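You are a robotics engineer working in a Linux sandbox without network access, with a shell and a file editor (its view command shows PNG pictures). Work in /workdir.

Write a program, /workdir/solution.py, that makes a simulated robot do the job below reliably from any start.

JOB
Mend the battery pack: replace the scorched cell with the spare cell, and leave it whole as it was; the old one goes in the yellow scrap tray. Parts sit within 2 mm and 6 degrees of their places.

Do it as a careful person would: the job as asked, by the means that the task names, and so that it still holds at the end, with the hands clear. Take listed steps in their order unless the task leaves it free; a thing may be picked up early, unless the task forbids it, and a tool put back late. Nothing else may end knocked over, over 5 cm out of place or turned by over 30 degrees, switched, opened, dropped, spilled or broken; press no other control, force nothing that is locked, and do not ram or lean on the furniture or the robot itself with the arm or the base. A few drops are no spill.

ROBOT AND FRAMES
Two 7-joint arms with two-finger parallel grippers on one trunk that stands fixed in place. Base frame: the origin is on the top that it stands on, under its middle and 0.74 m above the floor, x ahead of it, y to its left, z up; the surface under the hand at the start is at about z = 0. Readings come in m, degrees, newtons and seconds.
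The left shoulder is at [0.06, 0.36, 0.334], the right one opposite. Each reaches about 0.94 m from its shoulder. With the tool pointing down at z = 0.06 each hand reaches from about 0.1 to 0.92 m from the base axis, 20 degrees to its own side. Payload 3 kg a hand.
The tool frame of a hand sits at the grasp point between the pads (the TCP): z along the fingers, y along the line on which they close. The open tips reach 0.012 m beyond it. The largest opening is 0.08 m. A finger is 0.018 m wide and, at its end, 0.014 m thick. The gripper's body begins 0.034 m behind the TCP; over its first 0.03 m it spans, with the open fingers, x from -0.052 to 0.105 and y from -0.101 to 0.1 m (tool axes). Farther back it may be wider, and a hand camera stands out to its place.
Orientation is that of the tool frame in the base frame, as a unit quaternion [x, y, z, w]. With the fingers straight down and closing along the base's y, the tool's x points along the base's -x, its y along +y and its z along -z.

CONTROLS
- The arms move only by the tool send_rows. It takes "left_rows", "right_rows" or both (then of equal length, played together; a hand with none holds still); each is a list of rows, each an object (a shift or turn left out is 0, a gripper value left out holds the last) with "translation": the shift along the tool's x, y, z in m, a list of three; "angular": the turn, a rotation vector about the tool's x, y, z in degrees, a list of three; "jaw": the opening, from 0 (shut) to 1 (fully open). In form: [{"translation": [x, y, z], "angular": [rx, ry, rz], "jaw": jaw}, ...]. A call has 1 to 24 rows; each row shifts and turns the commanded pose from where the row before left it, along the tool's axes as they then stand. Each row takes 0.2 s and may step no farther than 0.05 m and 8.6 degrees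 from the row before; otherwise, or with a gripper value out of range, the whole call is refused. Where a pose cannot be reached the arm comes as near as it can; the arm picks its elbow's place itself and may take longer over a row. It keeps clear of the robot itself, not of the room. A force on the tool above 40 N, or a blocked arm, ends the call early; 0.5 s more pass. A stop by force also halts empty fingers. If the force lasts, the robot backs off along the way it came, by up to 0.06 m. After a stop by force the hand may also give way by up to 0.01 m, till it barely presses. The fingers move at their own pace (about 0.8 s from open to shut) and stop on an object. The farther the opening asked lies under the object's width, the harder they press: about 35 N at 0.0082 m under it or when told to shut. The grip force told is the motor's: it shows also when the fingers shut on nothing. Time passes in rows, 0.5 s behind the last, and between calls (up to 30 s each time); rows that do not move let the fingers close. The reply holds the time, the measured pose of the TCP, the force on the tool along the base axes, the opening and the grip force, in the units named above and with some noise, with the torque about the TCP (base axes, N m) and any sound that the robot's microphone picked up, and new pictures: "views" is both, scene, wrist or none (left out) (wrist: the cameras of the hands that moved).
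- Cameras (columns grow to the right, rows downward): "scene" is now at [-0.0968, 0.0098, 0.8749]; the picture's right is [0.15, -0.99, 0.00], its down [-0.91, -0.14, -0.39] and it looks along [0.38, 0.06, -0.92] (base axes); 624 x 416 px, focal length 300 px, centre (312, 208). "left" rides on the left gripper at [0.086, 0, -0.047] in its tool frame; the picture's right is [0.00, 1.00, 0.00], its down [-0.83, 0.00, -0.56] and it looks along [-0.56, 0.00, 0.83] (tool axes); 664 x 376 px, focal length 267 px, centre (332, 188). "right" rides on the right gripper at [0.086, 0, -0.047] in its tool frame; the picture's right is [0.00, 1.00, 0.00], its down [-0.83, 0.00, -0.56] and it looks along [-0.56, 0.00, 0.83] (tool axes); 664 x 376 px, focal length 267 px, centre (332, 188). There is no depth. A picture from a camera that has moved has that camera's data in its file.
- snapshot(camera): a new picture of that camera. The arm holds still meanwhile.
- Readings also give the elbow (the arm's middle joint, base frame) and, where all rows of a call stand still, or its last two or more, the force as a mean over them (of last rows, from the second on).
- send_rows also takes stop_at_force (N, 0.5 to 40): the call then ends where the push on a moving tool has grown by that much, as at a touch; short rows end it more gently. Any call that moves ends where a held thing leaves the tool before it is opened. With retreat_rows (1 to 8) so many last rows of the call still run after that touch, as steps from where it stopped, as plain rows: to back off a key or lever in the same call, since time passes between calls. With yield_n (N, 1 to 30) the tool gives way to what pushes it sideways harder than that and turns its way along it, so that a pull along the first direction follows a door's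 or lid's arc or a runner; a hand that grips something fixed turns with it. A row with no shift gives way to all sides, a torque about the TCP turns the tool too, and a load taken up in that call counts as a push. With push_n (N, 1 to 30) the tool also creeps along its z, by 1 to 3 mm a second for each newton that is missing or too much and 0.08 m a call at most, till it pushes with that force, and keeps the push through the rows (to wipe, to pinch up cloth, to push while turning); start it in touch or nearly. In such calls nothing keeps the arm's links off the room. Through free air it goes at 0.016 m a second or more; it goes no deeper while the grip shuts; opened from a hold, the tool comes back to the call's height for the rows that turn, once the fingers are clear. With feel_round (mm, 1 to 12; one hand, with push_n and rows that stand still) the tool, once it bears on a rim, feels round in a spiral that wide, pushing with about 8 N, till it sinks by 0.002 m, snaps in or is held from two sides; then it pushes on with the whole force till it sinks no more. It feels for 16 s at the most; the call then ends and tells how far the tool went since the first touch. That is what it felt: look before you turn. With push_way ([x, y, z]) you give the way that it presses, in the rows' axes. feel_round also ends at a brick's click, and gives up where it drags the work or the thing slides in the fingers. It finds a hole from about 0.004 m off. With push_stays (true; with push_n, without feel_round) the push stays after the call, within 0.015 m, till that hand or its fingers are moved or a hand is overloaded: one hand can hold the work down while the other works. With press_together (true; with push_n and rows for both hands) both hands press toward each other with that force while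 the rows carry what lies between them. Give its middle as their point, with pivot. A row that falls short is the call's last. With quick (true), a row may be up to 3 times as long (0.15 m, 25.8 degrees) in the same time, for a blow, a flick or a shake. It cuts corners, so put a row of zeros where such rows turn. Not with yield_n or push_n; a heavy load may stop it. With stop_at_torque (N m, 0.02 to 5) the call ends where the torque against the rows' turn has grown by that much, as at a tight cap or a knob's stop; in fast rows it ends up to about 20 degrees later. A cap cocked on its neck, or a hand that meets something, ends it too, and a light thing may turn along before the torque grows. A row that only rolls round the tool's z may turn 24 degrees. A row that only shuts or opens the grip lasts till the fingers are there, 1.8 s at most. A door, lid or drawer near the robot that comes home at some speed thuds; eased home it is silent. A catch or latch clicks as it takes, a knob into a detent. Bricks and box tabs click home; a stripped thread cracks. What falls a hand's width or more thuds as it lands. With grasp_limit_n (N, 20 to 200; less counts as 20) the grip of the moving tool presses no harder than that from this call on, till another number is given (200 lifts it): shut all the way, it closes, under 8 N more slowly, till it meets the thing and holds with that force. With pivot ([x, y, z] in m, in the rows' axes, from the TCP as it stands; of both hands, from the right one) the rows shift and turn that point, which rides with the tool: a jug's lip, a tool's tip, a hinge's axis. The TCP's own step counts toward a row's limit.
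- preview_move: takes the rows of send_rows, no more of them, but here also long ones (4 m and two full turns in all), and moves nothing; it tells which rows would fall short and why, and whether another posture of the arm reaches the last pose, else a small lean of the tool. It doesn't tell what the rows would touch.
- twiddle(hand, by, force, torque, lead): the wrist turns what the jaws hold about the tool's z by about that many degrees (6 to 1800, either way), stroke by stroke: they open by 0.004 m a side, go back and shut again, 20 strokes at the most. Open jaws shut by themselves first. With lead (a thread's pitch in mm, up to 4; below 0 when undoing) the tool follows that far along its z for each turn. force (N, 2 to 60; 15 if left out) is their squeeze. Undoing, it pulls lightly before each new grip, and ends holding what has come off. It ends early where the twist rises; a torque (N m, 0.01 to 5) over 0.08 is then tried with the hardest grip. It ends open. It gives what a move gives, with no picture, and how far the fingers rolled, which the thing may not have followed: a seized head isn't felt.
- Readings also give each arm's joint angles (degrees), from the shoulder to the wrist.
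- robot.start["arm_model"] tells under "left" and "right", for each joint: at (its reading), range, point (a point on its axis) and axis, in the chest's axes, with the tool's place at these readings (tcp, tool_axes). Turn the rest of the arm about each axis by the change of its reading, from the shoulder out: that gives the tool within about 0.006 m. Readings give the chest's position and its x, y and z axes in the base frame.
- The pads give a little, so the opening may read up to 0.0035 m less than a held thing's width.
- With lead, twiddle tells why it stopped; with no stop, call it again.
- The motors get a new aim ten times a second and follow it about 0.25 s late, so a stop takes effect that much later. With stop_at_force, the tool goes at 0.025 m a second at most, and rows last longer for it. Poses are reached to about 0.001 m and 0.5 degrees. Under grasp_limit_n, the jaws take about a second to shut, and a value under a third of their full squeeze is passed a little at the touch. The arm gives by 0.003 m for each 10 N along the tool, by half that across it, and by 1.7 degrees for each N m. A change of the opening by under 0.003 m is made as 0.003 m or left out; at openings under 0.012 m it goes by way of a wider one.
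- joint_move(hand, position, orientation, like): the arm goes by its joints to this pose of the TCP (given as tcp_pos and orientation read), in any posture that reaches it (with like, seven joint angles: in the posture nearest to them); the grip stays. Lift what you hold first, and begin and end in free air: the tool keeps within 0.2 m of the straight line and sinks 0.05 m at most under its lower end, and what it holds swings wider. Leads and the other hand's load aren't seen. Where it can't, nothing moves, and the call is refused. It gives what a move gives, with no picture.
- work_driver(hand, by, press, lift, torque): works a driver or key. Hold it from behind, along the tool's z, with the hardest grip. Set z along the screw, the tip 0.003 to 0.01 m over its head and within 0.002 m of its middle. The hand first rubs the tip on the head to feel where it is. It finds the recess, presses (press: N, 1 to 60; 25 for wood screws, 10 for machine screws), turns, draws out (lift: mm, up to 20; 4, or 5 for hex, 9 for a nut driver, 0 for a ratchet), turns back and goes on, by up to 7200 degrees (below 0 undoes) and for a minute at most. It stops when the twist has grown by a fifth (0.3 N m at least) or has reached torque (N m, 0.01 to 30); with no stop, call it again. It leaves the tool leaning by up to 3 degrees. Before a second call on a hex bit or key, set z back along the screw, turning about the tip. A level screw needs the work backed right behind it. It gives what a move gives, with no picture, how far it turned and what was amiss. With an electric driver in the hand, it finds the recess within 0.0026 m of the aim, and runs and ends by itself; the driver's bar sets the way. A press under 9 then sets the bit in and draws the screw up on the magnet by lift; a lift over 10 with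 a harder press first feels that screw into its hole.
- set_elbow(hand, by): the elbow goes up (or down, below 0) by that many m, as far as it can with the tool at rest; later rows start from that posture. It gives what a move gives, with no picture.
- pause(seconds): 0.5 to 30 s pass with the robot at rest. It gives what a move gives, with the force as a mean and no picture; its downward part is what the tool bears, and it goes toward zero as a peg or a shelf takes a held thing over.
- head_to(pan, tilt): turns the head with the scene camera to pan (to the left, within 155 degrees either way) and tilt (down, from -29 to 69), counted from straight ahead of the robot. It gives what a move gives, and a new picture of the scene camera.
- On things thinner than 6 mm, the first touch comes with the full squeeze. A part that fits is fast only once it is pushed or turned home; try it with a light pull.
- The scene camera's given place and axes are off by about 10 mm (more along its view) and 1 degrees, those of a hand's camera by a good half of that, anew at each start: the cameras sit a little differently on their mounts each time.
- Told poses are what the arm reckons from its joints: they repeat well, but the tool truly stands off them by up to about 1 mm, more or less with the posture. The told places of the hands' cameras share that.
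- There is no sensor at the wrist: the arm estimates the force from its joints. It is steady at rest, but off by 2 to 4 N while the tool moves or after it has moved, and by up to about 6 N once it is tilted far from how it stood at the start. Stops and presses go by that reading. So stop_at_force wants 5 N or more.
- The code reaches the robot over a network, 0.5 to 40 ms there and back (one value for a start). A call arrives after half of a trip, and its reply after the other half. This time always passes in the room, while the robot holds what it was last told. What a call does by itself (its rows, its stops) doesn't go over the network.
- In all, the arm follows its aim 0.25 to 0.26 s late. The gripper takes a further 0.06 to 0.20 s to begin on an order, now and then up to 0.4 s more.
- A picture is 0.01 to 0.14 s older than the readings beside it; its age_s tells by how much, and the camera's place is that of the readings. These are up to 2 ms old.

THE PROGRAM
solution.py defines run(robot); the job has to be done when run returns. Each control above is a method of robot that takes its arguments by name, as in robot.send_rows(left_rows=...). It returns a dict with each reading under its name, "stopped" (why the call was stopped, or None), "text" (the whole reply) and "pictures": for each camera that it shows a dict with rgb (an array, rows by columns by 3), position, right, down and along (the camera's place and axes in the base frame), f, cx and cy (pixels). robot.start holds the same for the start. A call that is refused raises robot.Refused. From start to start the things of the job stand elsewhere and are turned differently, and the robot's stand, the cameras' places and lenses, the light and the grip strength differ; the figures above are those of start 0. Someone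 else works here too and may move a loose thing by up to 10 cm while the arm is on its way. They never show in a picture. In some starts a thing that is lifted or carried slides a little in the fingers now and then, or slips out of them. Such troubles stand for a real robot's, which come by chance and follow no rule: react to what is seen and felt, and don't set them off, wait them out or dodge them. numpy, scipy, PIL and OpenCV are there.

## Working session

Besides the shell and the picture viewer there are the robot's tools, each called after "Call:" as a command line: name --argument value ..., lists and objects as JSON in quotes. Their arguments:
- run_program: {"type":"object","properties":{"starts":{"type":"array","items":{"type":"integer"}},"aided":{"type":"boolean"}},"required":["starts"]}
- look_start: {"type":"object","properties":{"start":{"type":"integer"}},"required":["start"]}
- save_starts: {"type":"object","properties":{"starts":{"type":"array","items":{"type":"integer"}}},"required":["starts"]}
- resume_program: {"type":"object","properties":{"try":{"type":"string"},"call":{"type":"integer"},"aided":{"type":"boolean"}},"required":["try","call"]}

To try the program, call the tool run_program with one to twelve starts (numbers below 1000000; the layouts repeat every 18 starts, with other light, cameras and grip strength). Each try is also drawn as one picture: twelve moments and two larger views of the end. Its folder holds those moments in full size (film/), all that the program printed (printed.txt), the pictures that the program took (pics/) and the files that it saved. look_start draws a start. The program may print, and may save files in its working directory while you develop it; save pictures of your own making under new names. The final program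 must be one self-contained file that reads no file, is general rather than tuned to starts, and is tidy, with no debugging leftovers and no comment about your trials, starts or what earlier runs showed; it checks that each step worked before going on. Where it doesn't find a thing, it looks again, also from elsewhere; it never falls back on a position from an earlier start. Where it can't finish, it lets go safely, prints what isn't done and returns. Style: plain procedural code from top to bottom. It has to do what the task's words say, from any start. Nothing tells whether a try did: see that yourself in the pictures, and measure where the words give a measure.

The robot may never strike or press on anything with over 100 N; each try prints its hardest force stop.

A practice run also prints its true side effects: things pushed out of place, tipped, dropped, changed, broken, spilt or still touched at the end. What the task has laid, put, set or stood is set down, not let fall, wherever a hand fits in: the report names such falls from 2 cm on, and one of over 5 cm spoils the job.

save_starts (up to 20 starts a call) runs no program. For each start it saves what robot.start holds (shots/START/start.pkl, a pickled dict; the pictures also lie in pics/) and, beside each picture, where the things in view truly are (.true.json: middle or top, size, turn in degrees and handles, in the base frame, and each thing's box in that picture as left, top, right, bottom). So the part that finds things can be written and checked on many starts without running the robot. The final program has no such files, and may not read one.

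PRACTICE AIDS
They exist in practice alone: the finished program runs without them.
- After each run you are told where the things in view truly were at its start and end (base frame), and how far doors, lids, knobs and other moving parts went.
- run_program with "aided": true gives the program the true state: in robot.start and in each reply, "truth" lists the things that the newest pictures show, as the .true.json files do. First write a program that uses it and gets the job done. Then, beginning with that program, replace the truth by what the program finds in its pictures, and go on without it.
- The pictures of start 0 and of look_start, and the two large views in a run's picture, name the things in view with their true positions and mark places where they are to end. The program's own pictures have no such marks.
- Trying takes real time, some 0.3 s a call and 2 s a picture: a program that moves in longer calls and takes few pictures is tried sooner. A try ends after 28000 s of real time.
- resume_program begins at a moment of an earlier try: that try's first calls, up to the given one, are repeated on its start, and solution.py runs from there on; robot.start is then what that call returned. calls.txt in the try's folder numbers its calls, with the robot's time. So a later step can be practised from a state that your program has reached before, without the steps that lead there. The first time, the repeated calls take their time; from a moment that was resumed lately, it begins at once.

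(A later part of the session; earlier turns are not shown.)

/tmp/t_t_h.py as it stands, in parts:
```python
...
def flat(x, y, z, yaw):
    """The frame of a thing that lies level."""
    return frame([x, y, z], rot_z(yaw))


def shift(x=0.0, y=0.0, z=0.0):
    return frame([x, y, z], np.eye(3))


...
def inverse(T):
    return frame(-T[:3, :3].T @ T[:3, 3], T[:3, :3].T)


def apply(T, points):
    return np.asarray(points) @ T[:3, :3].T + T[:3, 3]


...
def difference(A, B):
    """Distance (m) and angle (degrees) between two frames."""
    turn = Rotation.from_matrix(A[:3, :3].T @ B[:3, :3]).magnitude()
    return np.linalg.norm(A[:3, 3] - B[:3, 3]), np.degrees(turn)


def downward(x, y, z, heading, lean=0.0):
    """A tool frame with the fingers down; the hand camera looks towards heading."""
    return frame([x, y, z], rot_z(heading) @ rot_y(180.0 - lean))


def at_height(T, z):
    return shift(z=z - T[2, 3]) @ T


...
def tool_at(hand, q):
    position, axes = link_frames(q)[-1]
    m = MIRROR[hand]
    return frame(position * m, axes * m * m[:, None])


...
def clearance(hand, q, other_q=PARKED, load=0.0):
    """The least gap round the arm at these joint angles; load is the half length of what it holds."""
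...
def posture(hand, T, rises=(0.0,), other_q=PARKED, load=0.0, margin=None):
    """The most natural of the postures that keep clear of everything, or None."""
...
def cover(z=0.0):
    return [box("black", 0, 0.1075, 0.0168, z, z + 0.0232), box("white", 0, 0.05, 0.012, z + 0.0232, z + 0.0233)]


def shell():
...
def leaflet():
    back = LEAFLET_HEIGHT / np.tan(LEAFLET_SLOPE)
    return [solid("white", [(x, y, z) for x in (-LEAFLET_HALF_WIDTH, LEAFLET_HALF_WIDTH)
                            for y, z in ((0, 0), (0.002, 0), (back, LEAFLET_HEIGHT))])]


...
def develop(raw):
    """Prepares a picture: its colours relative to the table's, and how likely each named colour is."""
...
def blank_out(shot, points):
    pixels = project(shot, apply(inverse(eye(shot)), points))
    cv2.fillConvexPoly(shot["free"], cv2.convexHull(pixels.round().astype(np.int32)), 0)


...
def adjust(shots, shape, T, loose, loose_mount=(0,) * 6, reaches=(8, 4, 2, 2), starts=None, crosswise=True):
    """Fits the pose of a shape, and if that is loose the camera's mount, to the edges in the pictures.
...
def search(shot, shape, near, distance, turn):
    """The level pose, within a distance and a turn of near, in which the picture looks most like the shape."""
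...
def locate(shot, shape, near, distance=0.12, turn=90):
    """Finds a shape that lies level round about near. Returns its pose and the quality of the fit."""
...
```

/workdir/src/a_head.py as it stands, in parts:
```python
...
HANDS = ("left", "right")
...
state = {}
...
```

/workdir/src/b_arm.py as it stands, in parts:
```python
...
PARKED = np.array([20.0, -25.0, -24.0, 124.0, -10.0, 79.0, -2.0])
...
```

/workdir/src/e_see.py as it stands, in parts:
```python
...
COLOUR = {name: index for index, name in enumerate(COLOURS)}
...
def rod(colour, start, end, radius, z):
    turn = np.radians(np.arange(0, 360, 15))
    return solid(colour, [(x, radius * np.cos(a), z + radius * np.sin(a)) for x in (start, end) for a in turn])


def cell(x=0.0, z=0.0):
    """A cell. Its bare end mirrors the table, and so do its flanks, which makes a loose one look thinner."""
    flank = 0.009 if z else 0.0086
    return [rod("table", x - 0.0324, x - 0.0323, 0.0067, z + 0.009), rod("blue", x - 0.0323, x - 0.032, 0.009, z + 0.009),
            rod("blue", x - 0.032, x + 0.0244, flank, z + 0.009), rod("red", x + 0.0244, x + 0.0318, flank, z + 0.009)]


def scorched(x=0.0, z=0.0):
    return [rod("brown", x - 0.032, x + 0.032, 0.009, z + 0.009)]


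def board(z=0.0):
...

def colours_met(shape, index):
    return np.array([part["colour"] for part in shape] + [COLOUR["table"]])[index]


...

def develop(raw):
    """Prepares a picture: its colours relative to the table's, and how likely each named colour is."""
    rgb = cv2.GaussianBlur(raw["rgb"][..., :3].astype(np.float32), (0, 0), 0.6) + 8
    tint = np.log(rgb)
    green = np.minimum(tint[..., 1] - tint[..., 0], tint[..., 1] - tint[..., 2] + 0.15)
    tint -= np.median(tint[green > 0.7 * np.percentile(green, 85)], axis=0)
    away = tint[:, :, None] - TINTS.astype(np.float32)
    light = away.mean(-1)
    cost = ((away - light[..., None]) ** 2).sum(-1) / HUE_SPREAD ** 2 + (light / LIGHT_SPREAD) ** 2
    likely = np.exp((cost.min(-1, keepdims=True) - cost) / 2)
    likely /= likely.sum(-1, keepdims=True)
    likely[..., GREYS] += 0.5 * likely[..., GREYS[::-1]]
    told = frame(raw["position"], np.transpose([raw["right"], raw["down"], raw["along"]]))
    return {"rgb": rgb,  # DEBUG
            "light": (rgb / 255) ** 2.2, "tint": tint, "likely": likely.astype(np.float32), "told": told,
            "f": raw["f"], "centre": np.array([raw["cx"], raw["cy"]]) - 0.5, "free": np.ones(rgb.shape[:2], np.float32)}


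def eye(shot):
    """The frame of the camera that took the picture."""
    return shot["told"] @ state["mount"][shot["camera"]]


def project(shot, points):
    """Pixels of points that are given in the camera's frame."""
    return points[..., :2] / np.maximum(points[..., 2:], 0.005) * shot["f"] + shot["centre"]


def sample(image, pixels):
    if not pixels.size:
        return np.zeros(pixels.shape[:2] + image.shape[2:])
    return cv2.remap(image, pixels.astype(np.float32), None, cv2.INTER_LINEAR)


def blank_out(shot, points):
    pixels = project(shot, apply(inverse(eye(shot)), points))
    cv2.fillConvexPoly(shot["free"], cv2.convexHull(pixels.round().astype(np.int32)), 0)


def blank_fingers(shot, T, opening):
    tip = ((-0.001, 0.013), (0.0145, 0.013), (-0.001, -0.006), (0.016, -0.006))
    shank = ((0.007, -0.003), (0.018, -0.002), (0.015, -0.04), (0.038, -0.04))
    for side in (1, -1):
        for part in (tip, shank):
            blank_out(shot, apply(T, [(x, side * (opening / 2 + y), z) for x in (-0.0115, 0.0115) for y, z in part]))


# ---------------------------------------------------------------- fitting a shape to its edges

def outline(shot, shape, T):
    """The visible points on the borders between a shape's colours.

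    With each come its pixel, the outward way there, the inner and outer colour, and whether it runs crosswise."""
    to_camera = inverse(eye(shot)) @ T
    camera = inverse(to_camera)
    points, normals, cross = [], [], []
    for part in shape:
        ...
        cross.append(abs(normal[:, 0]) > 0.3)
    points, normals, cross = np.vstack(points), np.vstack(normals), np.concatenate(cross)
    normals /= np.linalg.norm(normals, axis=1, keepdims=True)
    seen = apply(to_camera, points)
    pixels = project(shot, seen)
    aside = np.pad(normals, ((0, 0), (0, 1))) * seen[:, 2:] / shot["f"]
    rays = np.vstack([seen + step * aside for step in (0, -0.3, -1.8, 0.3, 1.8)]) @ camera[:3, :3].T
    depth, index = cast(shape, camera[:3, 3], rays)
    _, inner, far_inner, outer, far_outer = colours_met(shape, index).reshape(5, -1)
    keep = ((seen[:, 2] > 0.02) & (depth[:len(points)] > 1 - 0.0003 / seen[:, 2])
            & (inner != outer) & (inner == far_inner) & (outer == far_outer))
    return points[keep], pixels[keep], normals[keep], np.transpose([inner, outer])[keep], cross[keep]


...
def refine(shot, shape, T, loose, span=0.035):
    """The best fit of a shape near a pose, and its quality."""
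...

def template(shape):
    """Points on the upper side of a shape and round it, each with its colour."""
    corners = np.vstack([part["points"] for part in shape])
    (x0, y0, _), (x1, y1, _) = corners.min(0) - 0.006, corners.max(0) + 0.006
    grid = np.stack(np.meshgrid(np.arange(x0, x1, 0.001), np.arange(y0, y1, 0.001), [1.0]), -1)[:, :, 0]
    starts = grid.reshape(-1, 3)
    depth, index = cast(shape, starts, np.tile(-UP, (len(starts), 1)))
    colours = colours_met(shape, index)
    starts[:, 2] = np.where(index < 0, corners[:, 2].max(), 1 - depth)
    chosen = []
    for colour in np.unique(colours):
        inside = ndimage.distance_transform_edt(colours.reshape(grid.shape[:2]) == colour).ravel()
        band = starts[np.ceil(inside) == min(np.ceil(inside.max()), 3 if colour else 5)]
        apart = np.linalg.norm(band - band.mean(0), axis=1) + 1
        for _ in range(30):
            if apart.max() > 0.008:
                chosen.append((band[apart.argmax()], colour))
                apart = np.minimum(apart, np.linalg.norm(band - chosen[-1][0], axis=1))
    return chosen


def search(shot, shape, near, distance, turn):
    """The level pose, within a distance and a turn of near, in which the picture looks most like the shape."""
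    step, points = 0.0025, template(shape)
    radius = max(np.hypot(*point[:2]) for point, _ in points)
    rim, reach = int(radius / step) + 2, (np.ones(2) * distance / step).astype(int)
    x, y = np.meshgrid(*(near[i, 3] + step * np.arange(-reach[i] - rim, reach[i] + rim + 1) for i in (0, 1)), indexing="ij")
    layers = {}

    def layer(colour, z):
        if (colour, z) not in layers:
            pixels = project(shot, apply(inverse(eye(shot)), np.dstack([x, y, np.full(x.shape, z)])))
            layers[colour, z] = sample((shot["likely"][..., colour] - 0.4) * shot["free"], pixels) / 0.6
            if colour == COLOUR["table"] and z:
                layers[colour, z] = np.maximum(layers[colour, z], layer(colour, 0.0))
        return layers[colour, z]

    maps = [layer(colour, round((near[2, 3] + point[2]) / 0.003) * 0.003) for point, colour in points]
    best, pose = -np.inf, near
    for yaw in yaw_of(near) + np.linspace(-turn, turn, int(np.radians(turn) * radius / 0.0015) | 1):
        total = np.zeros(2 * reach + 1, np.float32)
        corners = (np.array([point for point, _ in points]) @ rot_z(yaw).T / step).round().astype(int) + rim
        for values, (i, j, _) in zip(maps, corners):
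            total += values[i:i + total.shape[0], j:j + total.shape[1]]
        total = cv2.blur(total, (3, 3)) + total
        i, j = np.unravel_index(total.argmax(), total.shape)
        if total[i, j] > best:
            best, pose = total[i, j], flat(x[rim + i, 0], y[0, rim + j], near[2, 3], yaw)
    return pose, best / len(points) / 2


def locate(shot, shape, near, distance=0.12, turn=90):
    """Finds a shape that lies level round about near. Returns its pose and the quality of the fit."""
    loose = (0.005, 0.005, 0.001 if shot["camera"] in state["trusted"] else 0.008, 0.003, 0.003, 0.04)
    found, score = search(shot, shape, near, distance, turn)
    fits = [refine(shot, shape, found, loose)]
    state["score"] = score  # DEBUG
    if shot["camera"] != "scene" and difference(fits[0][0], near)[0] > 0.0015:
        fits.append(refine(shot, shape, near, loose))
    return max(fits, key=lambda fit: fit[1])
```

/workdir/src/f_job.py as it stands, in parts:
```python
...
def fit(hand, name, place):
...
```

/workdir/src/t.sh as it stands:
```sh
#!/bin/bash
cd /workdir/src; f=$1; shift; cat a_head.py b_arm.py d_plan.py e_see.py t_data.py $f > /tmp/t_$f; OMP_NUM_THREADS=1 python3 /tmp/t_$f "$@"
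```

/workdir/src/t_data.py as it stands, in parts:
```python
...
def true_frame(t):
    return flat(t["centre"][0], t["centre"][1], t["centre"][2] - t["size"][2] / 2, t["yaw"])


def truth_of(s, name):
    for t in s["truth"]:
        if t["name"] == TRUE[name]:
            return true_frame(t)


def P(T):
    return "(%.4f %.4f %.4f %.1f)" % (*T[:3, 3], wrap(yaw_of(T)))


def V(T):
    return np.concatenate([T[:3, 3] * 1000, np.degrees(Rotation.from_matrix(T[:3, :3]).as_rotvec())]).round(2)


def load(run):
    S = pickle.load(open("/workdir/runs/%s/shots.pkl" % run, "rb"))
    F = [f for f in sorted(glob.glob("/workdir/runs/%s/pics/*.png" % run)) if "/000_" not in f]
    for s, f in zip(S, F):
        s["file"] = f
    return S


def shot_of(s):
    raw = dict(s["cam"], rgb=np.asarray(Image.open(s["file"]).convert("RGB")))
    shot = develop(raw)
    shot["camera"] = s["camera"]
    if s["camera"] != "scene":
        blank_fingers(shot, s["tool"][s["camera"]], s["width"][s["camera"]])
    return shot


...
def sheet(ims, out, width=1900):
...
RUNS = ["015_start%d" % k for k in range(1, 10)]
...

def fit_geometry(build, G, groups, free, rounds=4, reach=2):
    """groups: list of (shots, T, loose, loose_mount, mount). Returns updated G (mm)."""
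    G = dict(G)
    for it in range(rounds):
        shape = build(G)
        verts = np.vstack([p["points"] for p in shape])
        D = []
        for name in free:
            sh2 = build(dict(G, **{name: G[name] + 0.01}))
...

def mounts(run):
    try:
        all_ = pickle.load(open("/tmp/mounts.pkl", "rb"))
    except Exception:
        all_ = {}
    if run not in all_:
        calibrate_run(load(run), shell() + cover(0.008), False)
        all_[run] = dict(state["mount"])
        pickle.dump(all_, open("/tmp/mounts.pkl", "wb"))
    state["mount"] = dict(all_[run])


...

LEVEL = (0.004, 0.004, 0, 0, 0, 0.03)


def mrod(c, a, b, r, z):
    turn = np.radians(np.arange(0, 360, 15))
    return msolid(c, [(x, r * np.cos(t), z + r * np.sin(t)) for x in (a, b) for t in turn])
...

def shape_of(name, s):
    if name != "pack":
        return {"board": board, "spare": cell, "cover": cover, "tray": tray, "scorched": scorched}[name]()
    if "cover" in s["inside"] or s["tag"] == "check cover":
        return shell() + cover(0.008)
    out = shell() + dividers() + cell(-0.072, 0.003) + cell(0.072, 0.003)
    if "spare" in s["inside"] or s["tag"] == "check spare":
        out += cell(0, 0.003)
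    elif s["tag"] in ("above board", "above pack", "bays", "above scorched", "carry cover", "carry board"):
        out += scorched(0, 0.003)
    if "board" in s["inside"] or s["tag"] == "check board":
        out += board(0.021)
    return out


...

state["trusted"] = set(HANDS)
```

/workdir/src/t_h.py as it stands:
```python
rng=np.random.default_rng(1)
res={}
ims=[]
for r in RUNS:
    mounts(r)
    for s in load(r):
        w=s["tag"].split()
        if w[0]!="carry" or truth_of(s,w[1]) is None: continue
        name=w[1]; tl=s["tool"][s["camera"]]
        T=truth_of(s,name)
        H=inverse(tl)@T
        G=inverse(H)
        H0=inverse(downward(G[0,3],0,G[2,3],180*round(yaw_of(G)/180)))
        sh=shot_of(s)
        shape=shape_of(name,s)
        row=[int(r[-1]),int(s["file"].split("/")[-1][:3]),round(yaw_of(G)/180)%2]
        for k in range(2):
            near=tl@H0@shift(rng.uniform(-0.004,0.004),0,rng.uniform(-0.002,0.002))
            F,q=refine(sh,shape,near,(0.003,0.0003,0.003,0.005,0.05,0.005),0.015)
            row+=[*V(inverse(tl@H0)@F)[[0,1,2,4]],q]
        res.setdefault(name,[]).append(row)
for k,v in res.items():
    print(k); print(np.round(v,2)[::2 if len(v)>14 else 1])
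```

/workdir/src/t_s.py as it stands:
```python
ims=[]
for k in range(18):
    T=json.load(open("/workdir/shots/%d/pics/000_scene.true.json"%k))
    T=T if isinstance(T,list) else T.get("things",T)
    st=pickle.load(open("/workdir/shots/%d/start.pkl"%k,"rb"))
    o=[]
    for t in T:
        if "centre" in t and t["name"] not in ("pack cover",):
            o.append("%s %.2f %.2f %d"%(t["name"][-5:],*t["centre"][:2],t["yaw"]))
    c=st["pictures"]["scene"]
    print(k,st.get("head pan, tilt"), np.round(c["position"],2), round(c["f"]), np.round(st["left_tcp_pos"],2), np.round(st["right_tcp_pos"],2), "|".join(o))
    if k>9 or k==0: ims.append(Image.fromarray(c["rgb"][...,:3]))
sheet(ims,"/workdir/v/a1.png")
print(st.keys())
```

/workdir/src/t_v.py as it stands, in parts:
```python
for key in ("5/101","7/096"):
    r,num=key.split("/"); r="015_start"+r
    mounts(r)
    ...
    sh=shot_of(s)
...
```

```bash
cd /workdir/src; cat >> t_data.py <<'EOF'


def start_shot(k):
    st = pickle.load(open("/workdir/shots/%d/start.pkl" % k, "rb"))
    shot = develop(st["pictures"]["scene"])
    shot["camera"] = "scene"
    T = json.load(open("/workdir/shots/%d/pics/000_scene.true.json" % k))
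    return st, shot, {"truth": T if isinstance(T, list) else T.get("things", T)}


def leaflet_truth(s):
    for t in s["truth"]:
        if t["name"] == "leaflet" and t["centre"][1] > -0.4:
            return at_height(true_frame(t), 0) @ shift(y=-0.0965)
EOF
cat > t_l.py <<'EOF'
state["trusted"]=set()
ims=[]
for k in range(54):
    st,sh,s=start_shot(k)
    state["mount"]["scene"]=np.eye(4)
    out=[k,np.round(sh["told"][:3,3],2),round(sh["f"])]
    T=truth_of(s,"pack"); L=leaflet_truth(s)
    closed=shell()+cover(0.008)
    t0=time.time()
    F,score=search(sh,leaflet(),flat(0.47,0.05,0,-90),(0.15,0.3),35)
    if L is not None: out+=["leaf",V(inverse(L)@F)[[0,1,5]],round(score,2)]
    gone=dict(sh,free=sh["free"].copy())
    blank_out(gone,apply(F,leaflet()[0]["points"]))
    Pk,q=locate(gone,closed,flat(0.33,0.05,0,-90),(0.28,0.52),90)
    out+=["pack",V(inverse(T)@Pk)[[0,1,5]] if T is not None else None,"%.2f %.2f"%(q,state["score"])]
    if T is not None:
        T=at_height(T,0)
        adjust([sh],closed,T,(0,)*6,(0.01,)*3+(0.017,)*3,reaches=(2,2,2),starts=[Pk])
        F,score=search(sh,leaflet(),flat(0.47,0.05,0,-90),(0.15,0.3),35)
        G,q=adjust([sh],leaflet(),F,(0.01,0.01,0,0,0,0.03),reaches=(4,2,2))
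        if L is not None: out+=["then",V(inverse(L)@F)[[0,1,5]],V(inverse(L)@G)[[0,1,5]],round(q,2)]
    print(*out)
    if k>=18 and k<36: ims.append(Image.fromarray(st["pictures"]["scene"]["rgb"][...,:3]).resize((312,208)))
sheet(ims,"/workdir/v/a1.png")
EOF
time ./t.sh t_l.py
```

```text
0 [-0.1   0.01  0.87] 300 leaf [9.65 2.15 0.33] 0.41 pack [ 6.18 -6.15  0.41] 1.00 0.62 then [-0.31 -0.52 -0.35] [0.65 3.56 0.18] 0.71
1 [ 0.   -0.05  1.  ] 450 leaf [13.67 14.88  0.29] 0.49 pack [ 2.07 17.69 -0.76] 0.99 0.64 then [-0.19  1.12  0.29] [-0.68  2.51  0.61] 0.71
2 [-0.    0.04  0.97] 372 leaf [387.5  -43.92   6.83] 0.45 pack [-14.77  -0.98   0.09] 1.00 0.60 then [ 1.55 -1.25 -0.58] [-1.24  5.21 -1.37] 0.66
3 [0.13 0.23 0.97] 381 leaf [-173.47    0.69   -1.48] 0.45 pack [-15.85   9.45  -0.3 ] 0.86 0.57 then [-189.24    1.91   -0.81] [-190.36    9.75   -1.94] 0.15
4 [0.01 0.11 0.98] 506 leaf [-5.83  7.07  0.98] 0.45 pack [-4.39  4.73  1.34] 0.98 0.67 then [-0.44 -0.16 -1.04] [ 0.27  1.81 -0.51] 1.0
5 [-0.03 -0.09  1.03] 462 leaf [  74.58 -192.32   -7.96] 0.44 pack [  2.69 -13.75   0.44] 1.00 0.63 then [  74.73 -179.57   -9.31] [  81.81 -178.18   -6.38] 0.07
6 [ 0.   -0.    0.96] 572 leaf [  78.61 -170.98    3.73] 0.4 pack [ -3.1  -13.82   0.57] 0.98 0.55 then [ 138.53 -174.12   16.52] [ 139.09 -174.68   16.12] 0.07
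7 [0.09 0.08 1.  ] 470 leaf [ -94.32 -171.96   -2.12] 0.4 pack [451.06 234.99 -20.65] 0.21 0.37 then [ -94.32 -171.96   -2.12] [ -91.57 -170.98   -0.73] 0.08
8 [0.05 0.08 1.05] 444 leaf [-298.33   29.05  -15.5 ] 0.45 pack [-1.98 -9.74 -0.4 ] 0.99 0.63 then [-301.18   38.95  -15.5 ] [-301.     33.34  -13.98] 0.12
9 [0.   0.18 0.99] 572 leaf [ 8.56  9.89 -1.38] 0.48 pack [ 5.45  8.01 -0.66] 1.00 0.67 then [-0.72 -0.79 -0.71] [ 0.06  2.31 -0.8 ] 0.89
10 [-0.05 -0.01  1.  ] 368 leaf [ 1.   33.5  -0.67] 0.47 pack [-7.68 33.57 -0.4 ] 0.99 0.57 then [-1.5 -1.5  0. ] [-3.81  3.62 -0.73] 0.67
11 [-0.12 -0.26  0.77] 505 leaf [ 304.17 -213.19   28.65] 0.41 pack [ 1.33  4.37 -0.42] 1.00 0.68 then [ 213.33 -190.18    1.73] [ 215.17 -194.95   -0.79] 0.15
12 [-0.01  0.15  1.01] 494 leaf [6.13 1.7  0.63] 0.44 pack [8.57 2.72 0.75] 1.00 0.66 then [1.14 1.35 0.63] [0.8 2.4 0.6] 0.66
13 [0.09 0.08 1.03] 463 leaf [-18.4    7.3   -0.02] 0.42 pack [-18.92   1.74   0.05] 0.97 0.61 then [-0.65  0.42 -0.02] [ 0.21  3.46 -0.08] 0.97
14 [0.   0.04 0.95] 364 leaf [ 6.72  9.27 -0.52] 0.44 pack [ 5.38  8.03 -0.13] 0.98 0.64 then [-0.85  1.04 -0.52] [-1.08  2.28  0.22] 0.68
15 [0.03 0.24 0.95] 398 leaf [-8.    5.    0.67] 0.37 pack [-7.49  4.64  0.17] 1.00 0.64 then [-0.5  2.5  0. ] [ 0.13  3.2  -0.2 ] 0.63
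16 [-0.1   0.01  0.87] 235 leaf [334.44  51.72  16.12] 0.37 pack [ 5.39 -9.15 -0.29] 0.98 0.57 then [339.02  21.97   6.69] [338.63  22.19   3.7 ] 0.11
17 [-0.04  0.04  0.97] 511 leaf [18.68 -4.08  0.75] 0.43 pack [12.25 12.21 -0.11] 1.00 0.66 then [ 352.75 -141.91  -19.44] [ 353.28 -138.67  -19.82] 0.08
18 [0.01 0.13 1.01] 572 leaf [ 12.37 -10.3   -0.35] 0.44 pack [ -1.49 -16.33  -0.52] 1.00 0.68 then [2.15 2.02 0.33] [1.1  2.92 0.03] 0.78
19 [-0.1  -0.01  0.87] 324 leaf [ 0.47 -6.35 -0.38] 0.44 pack [  7.63 -10.62  -0.66] 1.00 0.63 then [ 0.03 -1.37  0.96] [-0.42  3.41  0.77] 0.69
20 [0.04 0.1  0.97] 572 leaf [-7.    7.87 -0.58] 0.38 pack [-8.35 -2.7  -0.32] 1.00 0.68 then [ 1.98  1.21 -0.58] [ 0.67  2.98 -0.24] 0.99
21 [-0.28 -0.32  1.11] 572 leaf [ 108.98 -150.47   -0.81] 0.42 pack [-0.16  6.18  0.26] 0.99 0.66 then [   2.27 -156.47   -1.48] [   8.3  -162.34   -0.84] 0.08
22 [-0.02 -0.03  0.99] 340 leaf [321.46 -75.91  23.19] 0.44 pack [-5.82  4.16  0.26] 0.97 0.59 then [326.72 -80.64  25.21] [326.   -88.19  22.85] 0.09
23 [ 0.25 -0.66  0.71] 519 leaf [23.61 12.76 -1.23] 0.47 pack [0.09 8.68 0.04] 1.00 0.68 then [28.34 -1.02 -1.23] [21.08  2.26  0.01] 0.25
24 [-0.05 -0.08  0.93] 421 leaf [ -58.7  -163.78    3.73] 0.41 pack [17.64  3.62  0.57] 0.98 0.48 then [ -36.23 -164.96    1.71] [ -40.26 -162.11   -0.55] 0.16
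25 [-0.08 -0.26  0.8 ] 565 leaf [ -73.17 -147.92   -2.79] 0.45 pack [290.37 210.89  90.55] 0.19 0.31 then [ -64.91 -151.54   -3.46] [ -66.22 -150.19   -2.68] 0.17
26 [0.08 0.11 1.03] 414 leaf [ 163.55 -159.95   14.12] 0.4 pack [-14.14  -0.21  -0.8 ] 0.93 0.46 then [ 186.04 -159.16   12.77] [ 183.96 -158.58   12.96] 0.1
27 [-0.32 -0.48  1.01] 572 leaf [ 51.78 -34.71  -0.04] 0.38 pack [ 22.73 -18.46   0.13] 0.90 0.62 then [ 1.78 -0.61 -2.06] [-1.82  4.2  -1.31] 0.57
28 [-0.04  0.17  0.95] 436 leaf [336.   -56.5  -34.33] 0.41 pack [12.89 -7.67 -1.04] 0.98 0.63 then [323.5 -29.  -35. ] [323.38 -34.05 -35.56] 0.1
29 [0.05 0.07 1.04] 450 leaf [380.9  -81.88 -15.1 ] 0.43 pack [ 9.49 13.73  0.11] 0.97 0.61 then [380.03 -91.84  -8.37] [384.9  -86.45  -5.76] 0.08
30 [-0.03 -0.04  0.99] 382 leaf [-1.   -3.81 -0.71] 0.48 pack [-8.84 -2.28 -0.22] 0.99 0.61 then [ 3.81 -0.97 -0.71] [2.31 2.22 0.11] 0.63
31 [0.   0.19 1.01] 425 leaf [322.21 -75.86  -2.71] 0.43 pack [-25.57   6.29   0.16] 0.97 0.62 then [321.43 -53.37 -23.58] [326.68 -57.62 -21.53] 0.11
32 [0.03 0.02 0.96] 366 leaf [ 228.43 -124.52    8.23] 0.42 pack [-0.6  25.76 -0.45] 0.96 0.63 then [ 212.26 -153.7     8.23] [ 207.41 -153.09    6.37] 0.06
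33 [-0.1   0.02  0.88] 262 leaf [-3.  -7.5  0. ] 0.38 pack [-0.91 -7.26  0.65] 0.99 0.58 then [-0.5   0.   -0.67] [-0.55  3.86 -0.39] 0.64
34 [-0.66 -0.67  0.44] 572 leaf [198.16 -78.1    0.63] 0.39 pack [ 43.81 -49.1    0.75] 0.63 0.56 then [164.97   2.28   1.31] [156.65  15.99   1.24] 0.24
35 [-0.01 -0.14  1.01] 341 leaf [-8.55 -0.25  0.08] 0.48 pack [ -6.16 -10.72   0.15] 0.91 0.54 then [ 3.83 -1.99  0.08] [ 1.63  1.92 -0.  ] 0.67
36 [-0.03 -0.17  0.96] 376 leaf [308.6   64.88 -29.96] 0.43 pack [-7.53 -2.73 -1.02] 1.00 0.63 then [2.15 2.02 0.33] [0.79 2.96 0.11] 0.67
37 [-0.09 -0.01  0.88] 244 leaf [13.45 17.37 -0.38] 0.43 pack [-0.62 20.21 -1.19] 0.98 0.57 then [-2.46 -1.59 -0.38] [-0.39  3.07  0.65] 0.71
38 [ 0.19 -0.63  0.51] 572 leaf [116.96  77.4  -44.33] 0.47 pack [ 4.36 -3.76 -0.33] 0.99 0.65 then [ 74.96  69.57 -45.  ] [ 73.    68.01 -44.35] 0.0
39 [-0.07  0.03  1.27] 572 leaf [333.38 -79.06  35.54] 0.45 pack [-16.49   5.12   0.32] 0.98 0.65 then [352.77 -84.53  35.54] [352.14 -81.22  36.18] 0.04
40 [-0.24 -0.43  1.12] 562 leaf [-8.72 14.43 -1.04] 0.43 pack [-16.9   16.41  -0.11] 1.00 0.66 then [24.65 -1.34 -0.37] [23.55  1.42 -0.54] 0.27
41 [-0.03 -0.15  0.99] 367 leaf [  43.31 -183.12   -9.98] 0.42 pack [5.13 9.26 0.01] 0.99 0.62 then [  59.33 -155.85    0.12] [  53.94 -149.39   -0.47] 0.03
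42 [ 0.05 -0.02  0.97] 553 leaf [  85.39 -156.32    4.4 ] 0.4 pack [-15.69  -7.75   0.93] 0.99 0.56 then [ 104.57 -172.34    1.04] [ 107.33 -169.23    2.3 ] 0.09
43 [0.1  0.2  0.98] 395 leaf [ -3.35 -11.22  -0.1 ] 0.44 pack [ -0.31 -17.85   0.54] 0.99 0.64 then [   4.6  -157.05   -2.79] [   5.93 -154.97   -0.71] 0.25
44 [-0.01  0.07  1.01] 355 leaf [  56.12 -163.7     6.71] 0.41 pack [4.81 2.7  0.13] 0.93 0.45 then [-2.11 -0.63 -0.02] [-1.14  2.41  0.04] 0.67
45 [ 0.03 -0.02  0.96] 368 leaf [356.96   9.19 -31.  ] 0.41 pack [9.53 1.84 0.75] 0.99 0.60 then [-0.72 -0.79 -2.06] [-0.41  1.82 -0.89] 0.64
46 [-0.01  0.16  1.  ] 375 leaf [-6.5 -1.5  0. ] 0.45 pack [-2.42 -9.19  0.16] 0.97 0.62 then [-1.5  -1.5   0.67] [-1.56  1.74  0.42] 0.7
47 [0.03 0.05 0.97] 355 leaf [ 365.71 -140.78  -10.38] 0.44 pack [-20.7    5.12  -1.05] 1.00 0.56 then [ 373.18 -141.43  -12.4 ] [ 364.9  -139.21  -15.39] 0.12
48 [-0.02 -0.09  0.98] 370 leaf [410.82 127.73  -2.06] 0.47 pack [13.8   9.38  0.14] 0.99 0.59 then [401.89 112.07   0.63] [396.9  111.86  -0.3 ] 0.08
49 [ 0.02 -0.03  0.97] 355 leaf [321.25 -48.38 -33.  ] 0.42 pack [ 6.19 16.87 -0.67] 0.98 0.60 then [321.6  -58.37 -29.63] [321.56 -69.36 -29.73] 0.09
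50 [ 0.16 -0.52  0.46] 572 leaf [-23.16   4.83   0.83] 0.43 pack [-16.2   -4.8    0.31] 0.98 0.67 then [ 0.87 -2.06  0.15] [-3.6   4.65  0.16] 0.54
51 [-0.1   0.    0.87] 305 leaf [227.   27.5 -35. ] 0.36 pack [-7.36  0.7  -1.  ] 0.99 0.61 then [227.    17.5  -32.31] [226.39  21.35 -32.3 ] 0.16
52 [ 0.   -0.03  1.03] 455 leaf [13.77 14.26 -0.04] 0.45 pack [12.5  13.52 -0.51] 0.99 0.64 then [-0.32  0.74  0.63] [-0.85  1.57  0.39] 0.74
53 [-0.01  0.08  1.  ] 451 leaf [ 249.12 -124.82   24.98] 0.42 pack [ 10.11 -13.25  -1.15] 0.99 0.38 then [ 256.16 -110.67   25.65] [ 256.33 -111.67   24.79] 0.12
real	0m47.735s
user	0m47.014s
sys	0m1.537s
```

```bash
cd /workdir/src; mkdir -p old; cp *.py old/; grep -h REFUSED ../runs/015_start*/log.txt | cut -c1-260 | head -12; grep -h "heard\|slip\|left the\|lost" ../runs/01[45]_start*/log.txt | cut -c10-230 | sed 's/[0-9]\+/N/g' | sort | uniq -c | sort -rn | head; cat > t_p.py <<'EOF'
state["margin"]=0.014
for h in HANDS: print(P(tool_at(h,PARKED)), tool_at(h,PARKED)[:3,2].round(2))
for z in (0.34,0.38,0.42):
  for x in (0.17,0.19,0.21,0.24):
    for y in (0,-0.15):
      for lean in (0,-10):
        q=posture("right",downward(x,y,z,0,lean))
        if q is not None: print(x,y,z,lean,q[0].round(), "%.3f"%clearance("right",q[0]))
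print(downward(0,0,0,0,-10)[:3,2])
EOF
./t.sh t_p.py
```

```text
[ 127.1] REFUSED right (0.2456 0.0936 0.0582 -128.0) (0.2380 0.2990 0.0583 -78.0) [  68.   22.   -0.  138.    1.   20. -165.] [  66.   45.   10.   94.  -10.   41. -201.] gaps [0.095 0.108 0.09  0.065 0.045 0.028]
[ 128.8] REFUSED right (0.2247 0.1829 0.0587 -106.6) (0.2380 0.2990 0.0583 -78.0) [  71.   30.    2.  123.   -1.   28. -180.] [  66.   45.   10.   94.  -10.   41. -201.] gaps [0.082 0.066 0.053 0.042 0.035 0.028]
[ 128.8] REFUSED right (0.2247 0.1829 0.0587 -106.6) (0.2239 0.2839 0.0583 -78.0) [  71.   30.    2.  123.   -1.   28. -180.] [  67.   42.    9.   99.  -10.   39. -200.] gaps [0.082 0.068 0.056 0.045 0.037 0.03 ]
[ 128.8] REFUSED right (0.2247 0.1829 0.0587 -106.6) (0.2380 0.2990 0.0583 -78.0) [  71.   30.    2.  123.   -1.   28. -180.] [  66.   45.   10.   94.  -10.   41. -201.] gaps [0.082 0.066 0.053 0.042 0.035 0.028]
[ 157.8] REFUSED right (0.1310 0.1985 0.0571 -107.0) (0.1945 0.2237 0.0565 -107.0) [  82.   30.    1.  124.   -2.   27. -169.] [  77.   34.    0.  116.   -0.   31. -176.] gaps [0.028 0.033 0.032 0.03  0.03  0.031]
[ 159.6] REFUSED right (0.1704 0.1918 0.0566 -106.9) (0.2380 0.2990 0.0576 -78.0) [  75.   30.    3.  124.   -4.   27. -172.] [  67.   45.    9.   94.  -10.   41. -201.] gaps [0.051 0.038 0.028 0.023 0.024 0.027]
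[ 161.1] REFUSED right (0.1991 0.2252 0.0569 -99.8) (0.2380 0.2990 0.0576 -78.0) [  76.   34.    0.  115.   -1.   31. -183.] [  67.   45.    9.   94.  -10.   41. -201.] gaps [0.038 0.032 0.027 0.026 0.027 0.028]
[ 161.1] REFUSED right (0.1991 0.2252 0.0569 -99.8) (0.2380 0.2990 0.0576 -78.0) [  76.   34.    0.  115.   -1.   31. -183.] [  67.   45.    9.   94.  -10.   41. -201.] gaps [0.038 0.032 0.027 0.026 0.027 0.028]
[ 163.5] REFUSED right (0.1480 0.2065 0.0575 -99.8) (0.1298 0.1999 0.0576 -100.0) [  79.   30.    2.  121.   -2.   28. -177.] [  83.   30.   -0.  123.    0.   27. -177.] gaps [0.035 0.033 0.03  0.028 0.026 0.024]
[ 164.8] REFUSED right (0.1469 0.1889 0.0574 -100.0) (0.1298 0.1999 0.0576 -100.0) [  79.   29.    2.  125.   -3.   26. -177.] [  83.   30.   -0.  123.    0.   27. -177.] gaps [0.044 0.04  0.036 0.032 0.028 0.024]
[ 166.1] REFUSED right (0.1514 0.1845 0.0582 -100.0) (0.1298 0.1999 0.0576 -100.0) [  78.   28.    2.  126.   -3.   26. -178.] [  83.   30.   -0.  123.    0.   27. -177.] gaps [0.049 0.045 0.04  0.035 0.029 0.024]
[ 166.1] REFUSED right (0.1514 0.1845 0.0582 -100.0) (0.1298 0.1999 0.0576 -100.0) [  78.   28.    2.  126.   -3.   26. -178.] [  83.   30.   -0.  123.    0.   27. -177.] gaps [0.049 0.045 0.04  0.035 0.029 0.024]
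      9    >> send_rows heard: pop
      3    >> send_rows heard: snap
      1 press (N.N N.N N.N -N.N) [-N.N -N.N N.N] ['heard: snap']
      1 press (N.N N.N N.N -N.N) [-N.N  N.N  N.N] ['heard: snap']
      1 press (N.N -N.N N.N -N.N) [-N.N -N.N N. ] ['heard: snap']
      1    >> send_rows stopped in row N (left hand): the held thing left the tool; the commanded pose is now the measured one
(0.4914 0.4287 0.4537 -1.9) [ 0. -0. -1.]
(0.4914 -0.4287 0.4537 1.9) [ 0.  0. -1.]
0.17 0 0.34 0 [ 73. -31.  -0. 148.  -0.  63.  73.] 0.082
0.17 0 0.34 -10 [ 74. -29.  -4. 146.   8.  67.  66.] 0.097
0.17 -0.15 0.34 0 [ 62. -63.  -0. 166.  -0.  77.  62.] 0.101
0.17 -0.15 0.34 -10 [ 60. -58.  -4. 163.   5.  80.  57.] 0.106
0.19 0 0.34 0 [ 70. -30.   0. 147.  -0.  63.  70.] 0.096
0.19 0 0.34 -10 [ 71. -27.  -4. 144.   8.  67.  64.] 0.117
0.19 -0.15 0.34 0 [ 58. -60.   0. 165.   0.  76.  58.] 0.111
0.19 -0.15 0.34 -10 [ 57. -55.  -4. 161.   5.  79.  54.] 0.117
0.21 0 0.34 0 [ 67. -28.  -0. 146.  -0.  62.  67.] 0.111
0.21 0 0.34 -10 [ 67. -26.  -3. 143.   8.  67.  61.] 0.136
0.21 -0.15 0.34 0 [ 54. -57.  -0. 163.  -0.  74.  54.] 0.124
0.21 -0.15 0.34 -10 [ 53. -52.  -4. 160.   5.  78.  50.] 0.130
0.24 0 0.34 0 [ 63. -26.  -0. 144.  -0.  62.  63.] 0.133
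0.24 0 0.34 -10 [ 64. -23.  -3. 140.   8.  68.  57.] 0.161
0.24 -0.15 0.34 0 [ 49. -53.   0. 161.   0.  71.  49.] 0.145
0.24 -0.15 0.34 -10 [ 49. -47.  -4. 157.   5.  77.  45.] 0.152
0.17 0 0.38 0 [ 73. -32.  -0. 143.  -0.  69.  73.] 0.089
0.17 0 0.38 -10 [ 74. -30.  -4. 141.   8.  73.  67.] 0.104
0.17 -0.15 0.38 0 [ 62. -63.  -0. 160.  -0.  83.  62.] 0.119
0.17 -0.15 0.38 -10 [ 61. -58.  -4. 157.   5.  86.  58.] 0.124
0.19 0 0.38 0 [ 70. -31.   0. 142.  -0.  69.  70.] 0.103
0.19 0 0.38 -10 [ 70. -29.  -3. 140.   8.  73.  64.] 0.124
0.19 -0.15 0.38 0 [ 58. -60.   0. 159.   0.  81.  58.] 0.129
0.19 -0.15 0.38 -10 [ 57. -55.  -4. 156.   5.  85.  54.] 0.134
0.21 0 0.38 0 [ 67. -30.  -0. 141.  -0.  69.  67.] 0.118
0.21 0 0.38 -10 [ 67. -27.  -3. 138.   8.  73.  62.] 0.143
0.21 -0.15 0.38 0 [ 54. -58.  -0. 158.  -0.  80.  54.] 0.141
0.21 -0.15 0.38 -10 [ 53. -52.  -3. 154.   5.  84.  50.] 0.147
0.24 0 0.38 0 [ 63. -28.  -0. 139.  -0.  68.  63.] 0.138
0.24 0 0.38 -10 [ 64. -24.  -4. 136.   7.  74.  58.] 0.167
0.24 -0.15 0.38 0 [ 49. -53.   0. 156.   0.  78.  49.] 0.160
0.24 -0.15 0.38 -10 [ 49. -48.  -3. 152.   5.  83.  46.] 0.167
0.17 0 0.42 0 [ 73. -33.  -0. 138.  -0.  75.  73.] 0.096
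0.17 0 0.42 -10 [ 73. -31.  -3. 136.   8.  79.  68.] 0.111
0.17 -0.15 0.42 0 [ 62. -61.  -0. 153.  -0.  88.  62.] 0.143
0.17 -0.15 0.42 -10 [ 61. -57.  -4. 151.   5.  91.  59.] 0.147
0.19 0 0.42 0 [ 70. -32.   0. 137.  -0.  75.  70.] 0.110
0.19 0 0.42 -10 [ 70. -30.  -4. 134.   8.  79.  65.] 0.131
0.19 -0.15 0.42 0 [ 58. -59.   0. 152.   0.  87.  58.] 0.152
0.19 -0.15 0.42 -10 [ 57. -55.  -3. 150.   5.  91.  55.] 0.157
0.21 0 0.42 0 [ 67. -31.  -0. 136.  -0.  75.  67.] 0.125
0.21 0 0.42 -10 [ 68. -28.  -4. 133.   7.  79.  63.] 0.150
0.21 -0.15 0.42 0 [ 54. -57.  -0. 151.  -0.  85.  54.] 0.163
0.21 -0.15 0.42 -10 [ 53. -52.  -3. 148.   5.  90.  51.] 0.168
0.24 0 0.42 0 [ 63. -28.  -0. 134.  -0.  74.  63.] 0.144
0.24 0 0.42 -10 [ 63. -25.  -3. 131.   8.  80.  59.] 0.173
0.24 -0.15 0.42 0 [ 49. -53.   0. 150.   0.  83.  49.] 0.181
0.24 -0.15 0.42 -10 [ 49. -48.  -3. 146.   5.  89.  46.] 0.187
[-0.17364818  0.         -0.98480775]
```

```bash
cd /workdir/src; python3 - <<'EOF'
s=open('e_see.py').read()

s=s.replace('''def colours_met(shape, index):
    return np.array([part["colour"] for part in shape] + [COLOUR["table"]])[index]
''','''def colours_met(shape, index, ground):
    return np.array([part["colour"] for part in shape] + [COLOUR[ground]])[index]
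''')
s=s.replace('colours_met(shape, index).reshape(5, -1)','colours_met(shape, index, shot["ground"]).reshape(5, -1)')
s=s.replace('''def develop(raw):''','''def develop(raw, camera):''')
s=s.replace('''"told": told,
            "f": raw["f"],''','''"camera": camera, "told": told, "ground": "table",
            "f": raw["f"],''')
s=s.replace('''def scorched(x=0.0, z=0.0):
    return [rod("brown", x - 0.032, x + 0.032, 0.009, z + 0.009)]
''','''def scorched(x=0.0, z=0.0):
    """The old cell. In the pack it cannot be told from the shell."""
    return [rod("black" if z else "brown", x - 0.032, x + 0.032, 0.009, z + 0.009)]
''')
old=s[s.index("def blank_out("):s.index("def blank_fingers(")]
new='''def blank_out(shot, corners):
    """Marks all that lies within the outline of these corners as not to be used."""
    corners = apply(inverse(eye(shot)), corners)
    points = np.linspace(corners[:, None], corners[None], 25).reshape(-1, 3)
    points = points[points[:, 2] > 0.005]
    if len(points):
        cv2.fillConvexPoly(shot["free"], cv2.convexHull(project(shot, points).round().astype(np.int32)), 0)


'''
s=s.replace(old,new)
s=s.replace('def template(shape):','def template(shape, ground):').replace("colours = colours_met(shape, index)\n","colours = colours_met(shape, index, ground)\n")
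s=s.replace("3 if colour else 5)]","5 if colour == COLOUR[ground] else 3)]")
s=s.replace('''def search(shot, shape, near, distance, turn):
    """The level pose, within a distance and a turn of near, in which the picture looks most like the shape."""
    step, points = 0.0025, template(shape)
''','''def search(shot, points, near, distance, turn):
    """The level pose, within a distance and a turn of near, in which the picture looks most like the template."""
    step = 0.0025
''')
old=s[s.index("def locate("):]
new='''def locate(shot, shape, near, distance, turn):
    """Finds a shape that lies level round about near. Returns its pose and the quality of the fit."""
    loose = LEVEL if shot["camera"] in state["calibrated"] else ROUGHLY_LEVEL
    found, score = search(shot, template(shape, shot["ground"]), near, distance, turn)
    fits = [refine(shot, shape, found, loose)]
    state["score"] = score  # DEBUG
    if np.max(distance) < 0.2 and difference(fits[0][0], near)[0] > 0.0015:
        fits.append(refine(shot, shape, near, loose))
    return max(fits, key=lambda fit: fit[1])
'''
s=s.replace(old,new)
s=s.replace('''# ---------------------------------------------------------------- fitting a shape to its edges
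''','''# ---------------------------------------------------------------- fitting a shape to its edges
# How far a pose may be off: three shifts (m), then three turns (radians).

LEVEL = (0.005, 0.005, 0.001, 0.003, 0.003, 0.04)
ROUGHLY_LEVEL = (0.01, 0.01, 0.008, 0.015, 0.015, 0.04)
HELD = (0.003, 0.0005, 0.003, 0.005, 0.05, 0.005)
MOUNT = (0.006, 0.006, 0.006, 0.012, 0.012, 0.012)

''')
open('e_see.py','w').write(s)

s=open('t_data.py').read()
s=s.replace('''    shot = develop(raw)
    shot["camera"] = s["camera"]
''','''    shot = develop(raw, s["camera"])
''').replace('''    shot = develop(st["pictures"]["scene"])
    shot["camera"] = "scene"
''','''    shot = develop(st["pictures"]["scene"], "scene")
''').replace('LEVEL = (0.004, 0.004, 0, 0, 0, 0.03)','FLAT = (0.004, 0.004, 0, 0, 0, 0.03)').replace('state["trusted"] = set(HANDS)','state["calibrated"] = set(HANDS)')
a=s.index("def fit_geometry("); b=s.index("def mounts(")
s=s[:a]+s[b:]
a=s.index("def mrod("); b=s.index("def shape_of(")
s=s[:a]+s[b:]
s=s.replace("def shape_of(","def shape_in(")
open('t_data.py','w').write(s)
EOF
sed -i 's/shape_of(/shape_in(/' t_x.py t_y.py t_h.py; sed -i 's/LEVEL/FLAT/' t_y.py; rm -f t_x1.py t_v.py t_v2.py t_s.py t_p.py
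cat > t_c.py <<'EOF'
rng=np.random.default_rng(0)
closed=shell()+cover(0.008)
for r in RUNS:
    S=load(r)
    for hand in HANDS:
        state["mount"][hand]=np.eye(4); state["calibrated"]=set()
        ss=[s for s in S if s["tag"]=="calibrate" and s["camera"]==hand]
        shots=[shot_of(s) for s in ss]
        T=at_height(next(t for t in (truth_of(s,"pack") for s in ss+S) if t is not None),0)
        L=leaflet_truth(S[0])
        for sh in shots: blank_out(sh,apply(L,leaflet()[0]["points"]))
        each=[locate(sh,closed,shift(*rng.uniform(-.015,.015,2))@T,0.12,90) for sh in shots]
        F,q=adjust(shots,closed,T,(0.02,0.02,0,0,0,0.05),MOUNT,reaches=(3,3,2),starts=[e[0] for e in each])
        br=[]
        for end in (1,-1):
            pts=[(end*0.119,y,0.0314) for y in (-0.0035,0.0035)]
            v=[]
            for sh in shots:
                px=project(sh,apply(inverse(eye(sh))@F,pts))[None]
                v+=list(sample(sh["tint"],px).mean(-1)[sample(sh["free"],px)>0.99])
            br.append((len(v),round(float(np.mean(v)),2)) if v else None)
        print(r,hand,np.round([e[1] for e in each],2),"%.2f"%q,V(state["mount"][hand]),V(inverse(T)@F)[[0,1,5]],br)
EOF
time ./t.sh t_c.py
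```

```text
Traceback (most recent call last):
  File "/tmp/t_t_c.py", line 861, in <module>
    for sh in shots: blank_out(sh,apply(L,leaflet()[0]["points"]))
                                  ~~~~~^^^^^^^^^^^^^^^^^^^^^^^^^^
  File "/tmp/t_t_c.py", line 60, in apply
    return np.asarray(points) @ T[:3, :3].T + T[:3, 3]
                                ~^^^^^^^^
TypeError: 'NoneType' object is not subscriptable

real	0m1.492s
user	0m1.251s
sys	0m0.206s
```

```bash
cd /workdir/src; sed -i 's/L=leaflet_truth(S\[0\])/L=leaflet_truth(start_shot(int(r[-1]))[2])/' t_c.py; time ./t.sh t_c.py
```

```text
015_start1 left [0.88 1.   0.99 0.97 0.99] 0.96 [ 1.29  2.42 -5.51  0.64 -0.08  0.8 ] [-0.81  0.79 -0.39] [(10, 0.7), (10, -0.91)]
015_start1 right [0.85 1.   0.99 0.95 0.97] 0.95 [ 4.94  0.39 -0.72 -0.15 -0.21 -0.06] [-0.5   0.93 -0.35] [(10, 0.44), (10, -0.71)]
015_start2 left [1.   0.98 0.98 0.99 0.93] 0.97 [-2.75 -2.21  0.44 -0.21  0.14  0.28] [ 0.3  -0.39  0.1 ] [(10, 0.71), (10, -0.82)]
015_start2 right [0.95 1.   0.97 0.93 0.99] 0.94 [-3.95 -0.67  1.37 -0.3   0.25 -0.12] [0.71 0.5  0.34] [(10, 0.41), (10, -0.75)]Traceback (most recent call last):
  File "/tmp/t_t_c.py", line 863, in <module>
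    F,q=adjust(shots,closed,T,(0.02,0.02,0,0,0,0.05),MOUNT,reaches=(3,3,2),starts=[e[0] for e in each])
        ~~~~~~^^^^^^^^^^^^^^^^^^^^^^^^^^^^^^^^^^^^^^^^^^^^^^^^^^^^^^^^^^^^^^^^^^^^^^^^^^^^^^^^^^^^^^^^^
  File "/tmp/t_t_c.py", line 581, in adjust
    scale, mount = np.concatenate([loose, loose_mount]), state["mount"][shots[0]["camera"]]
                                                                        ~~~~~^^^
IndexError: list index out of range

real	0m12.676s
user	0m12.249s
sys	0m0.353s
```

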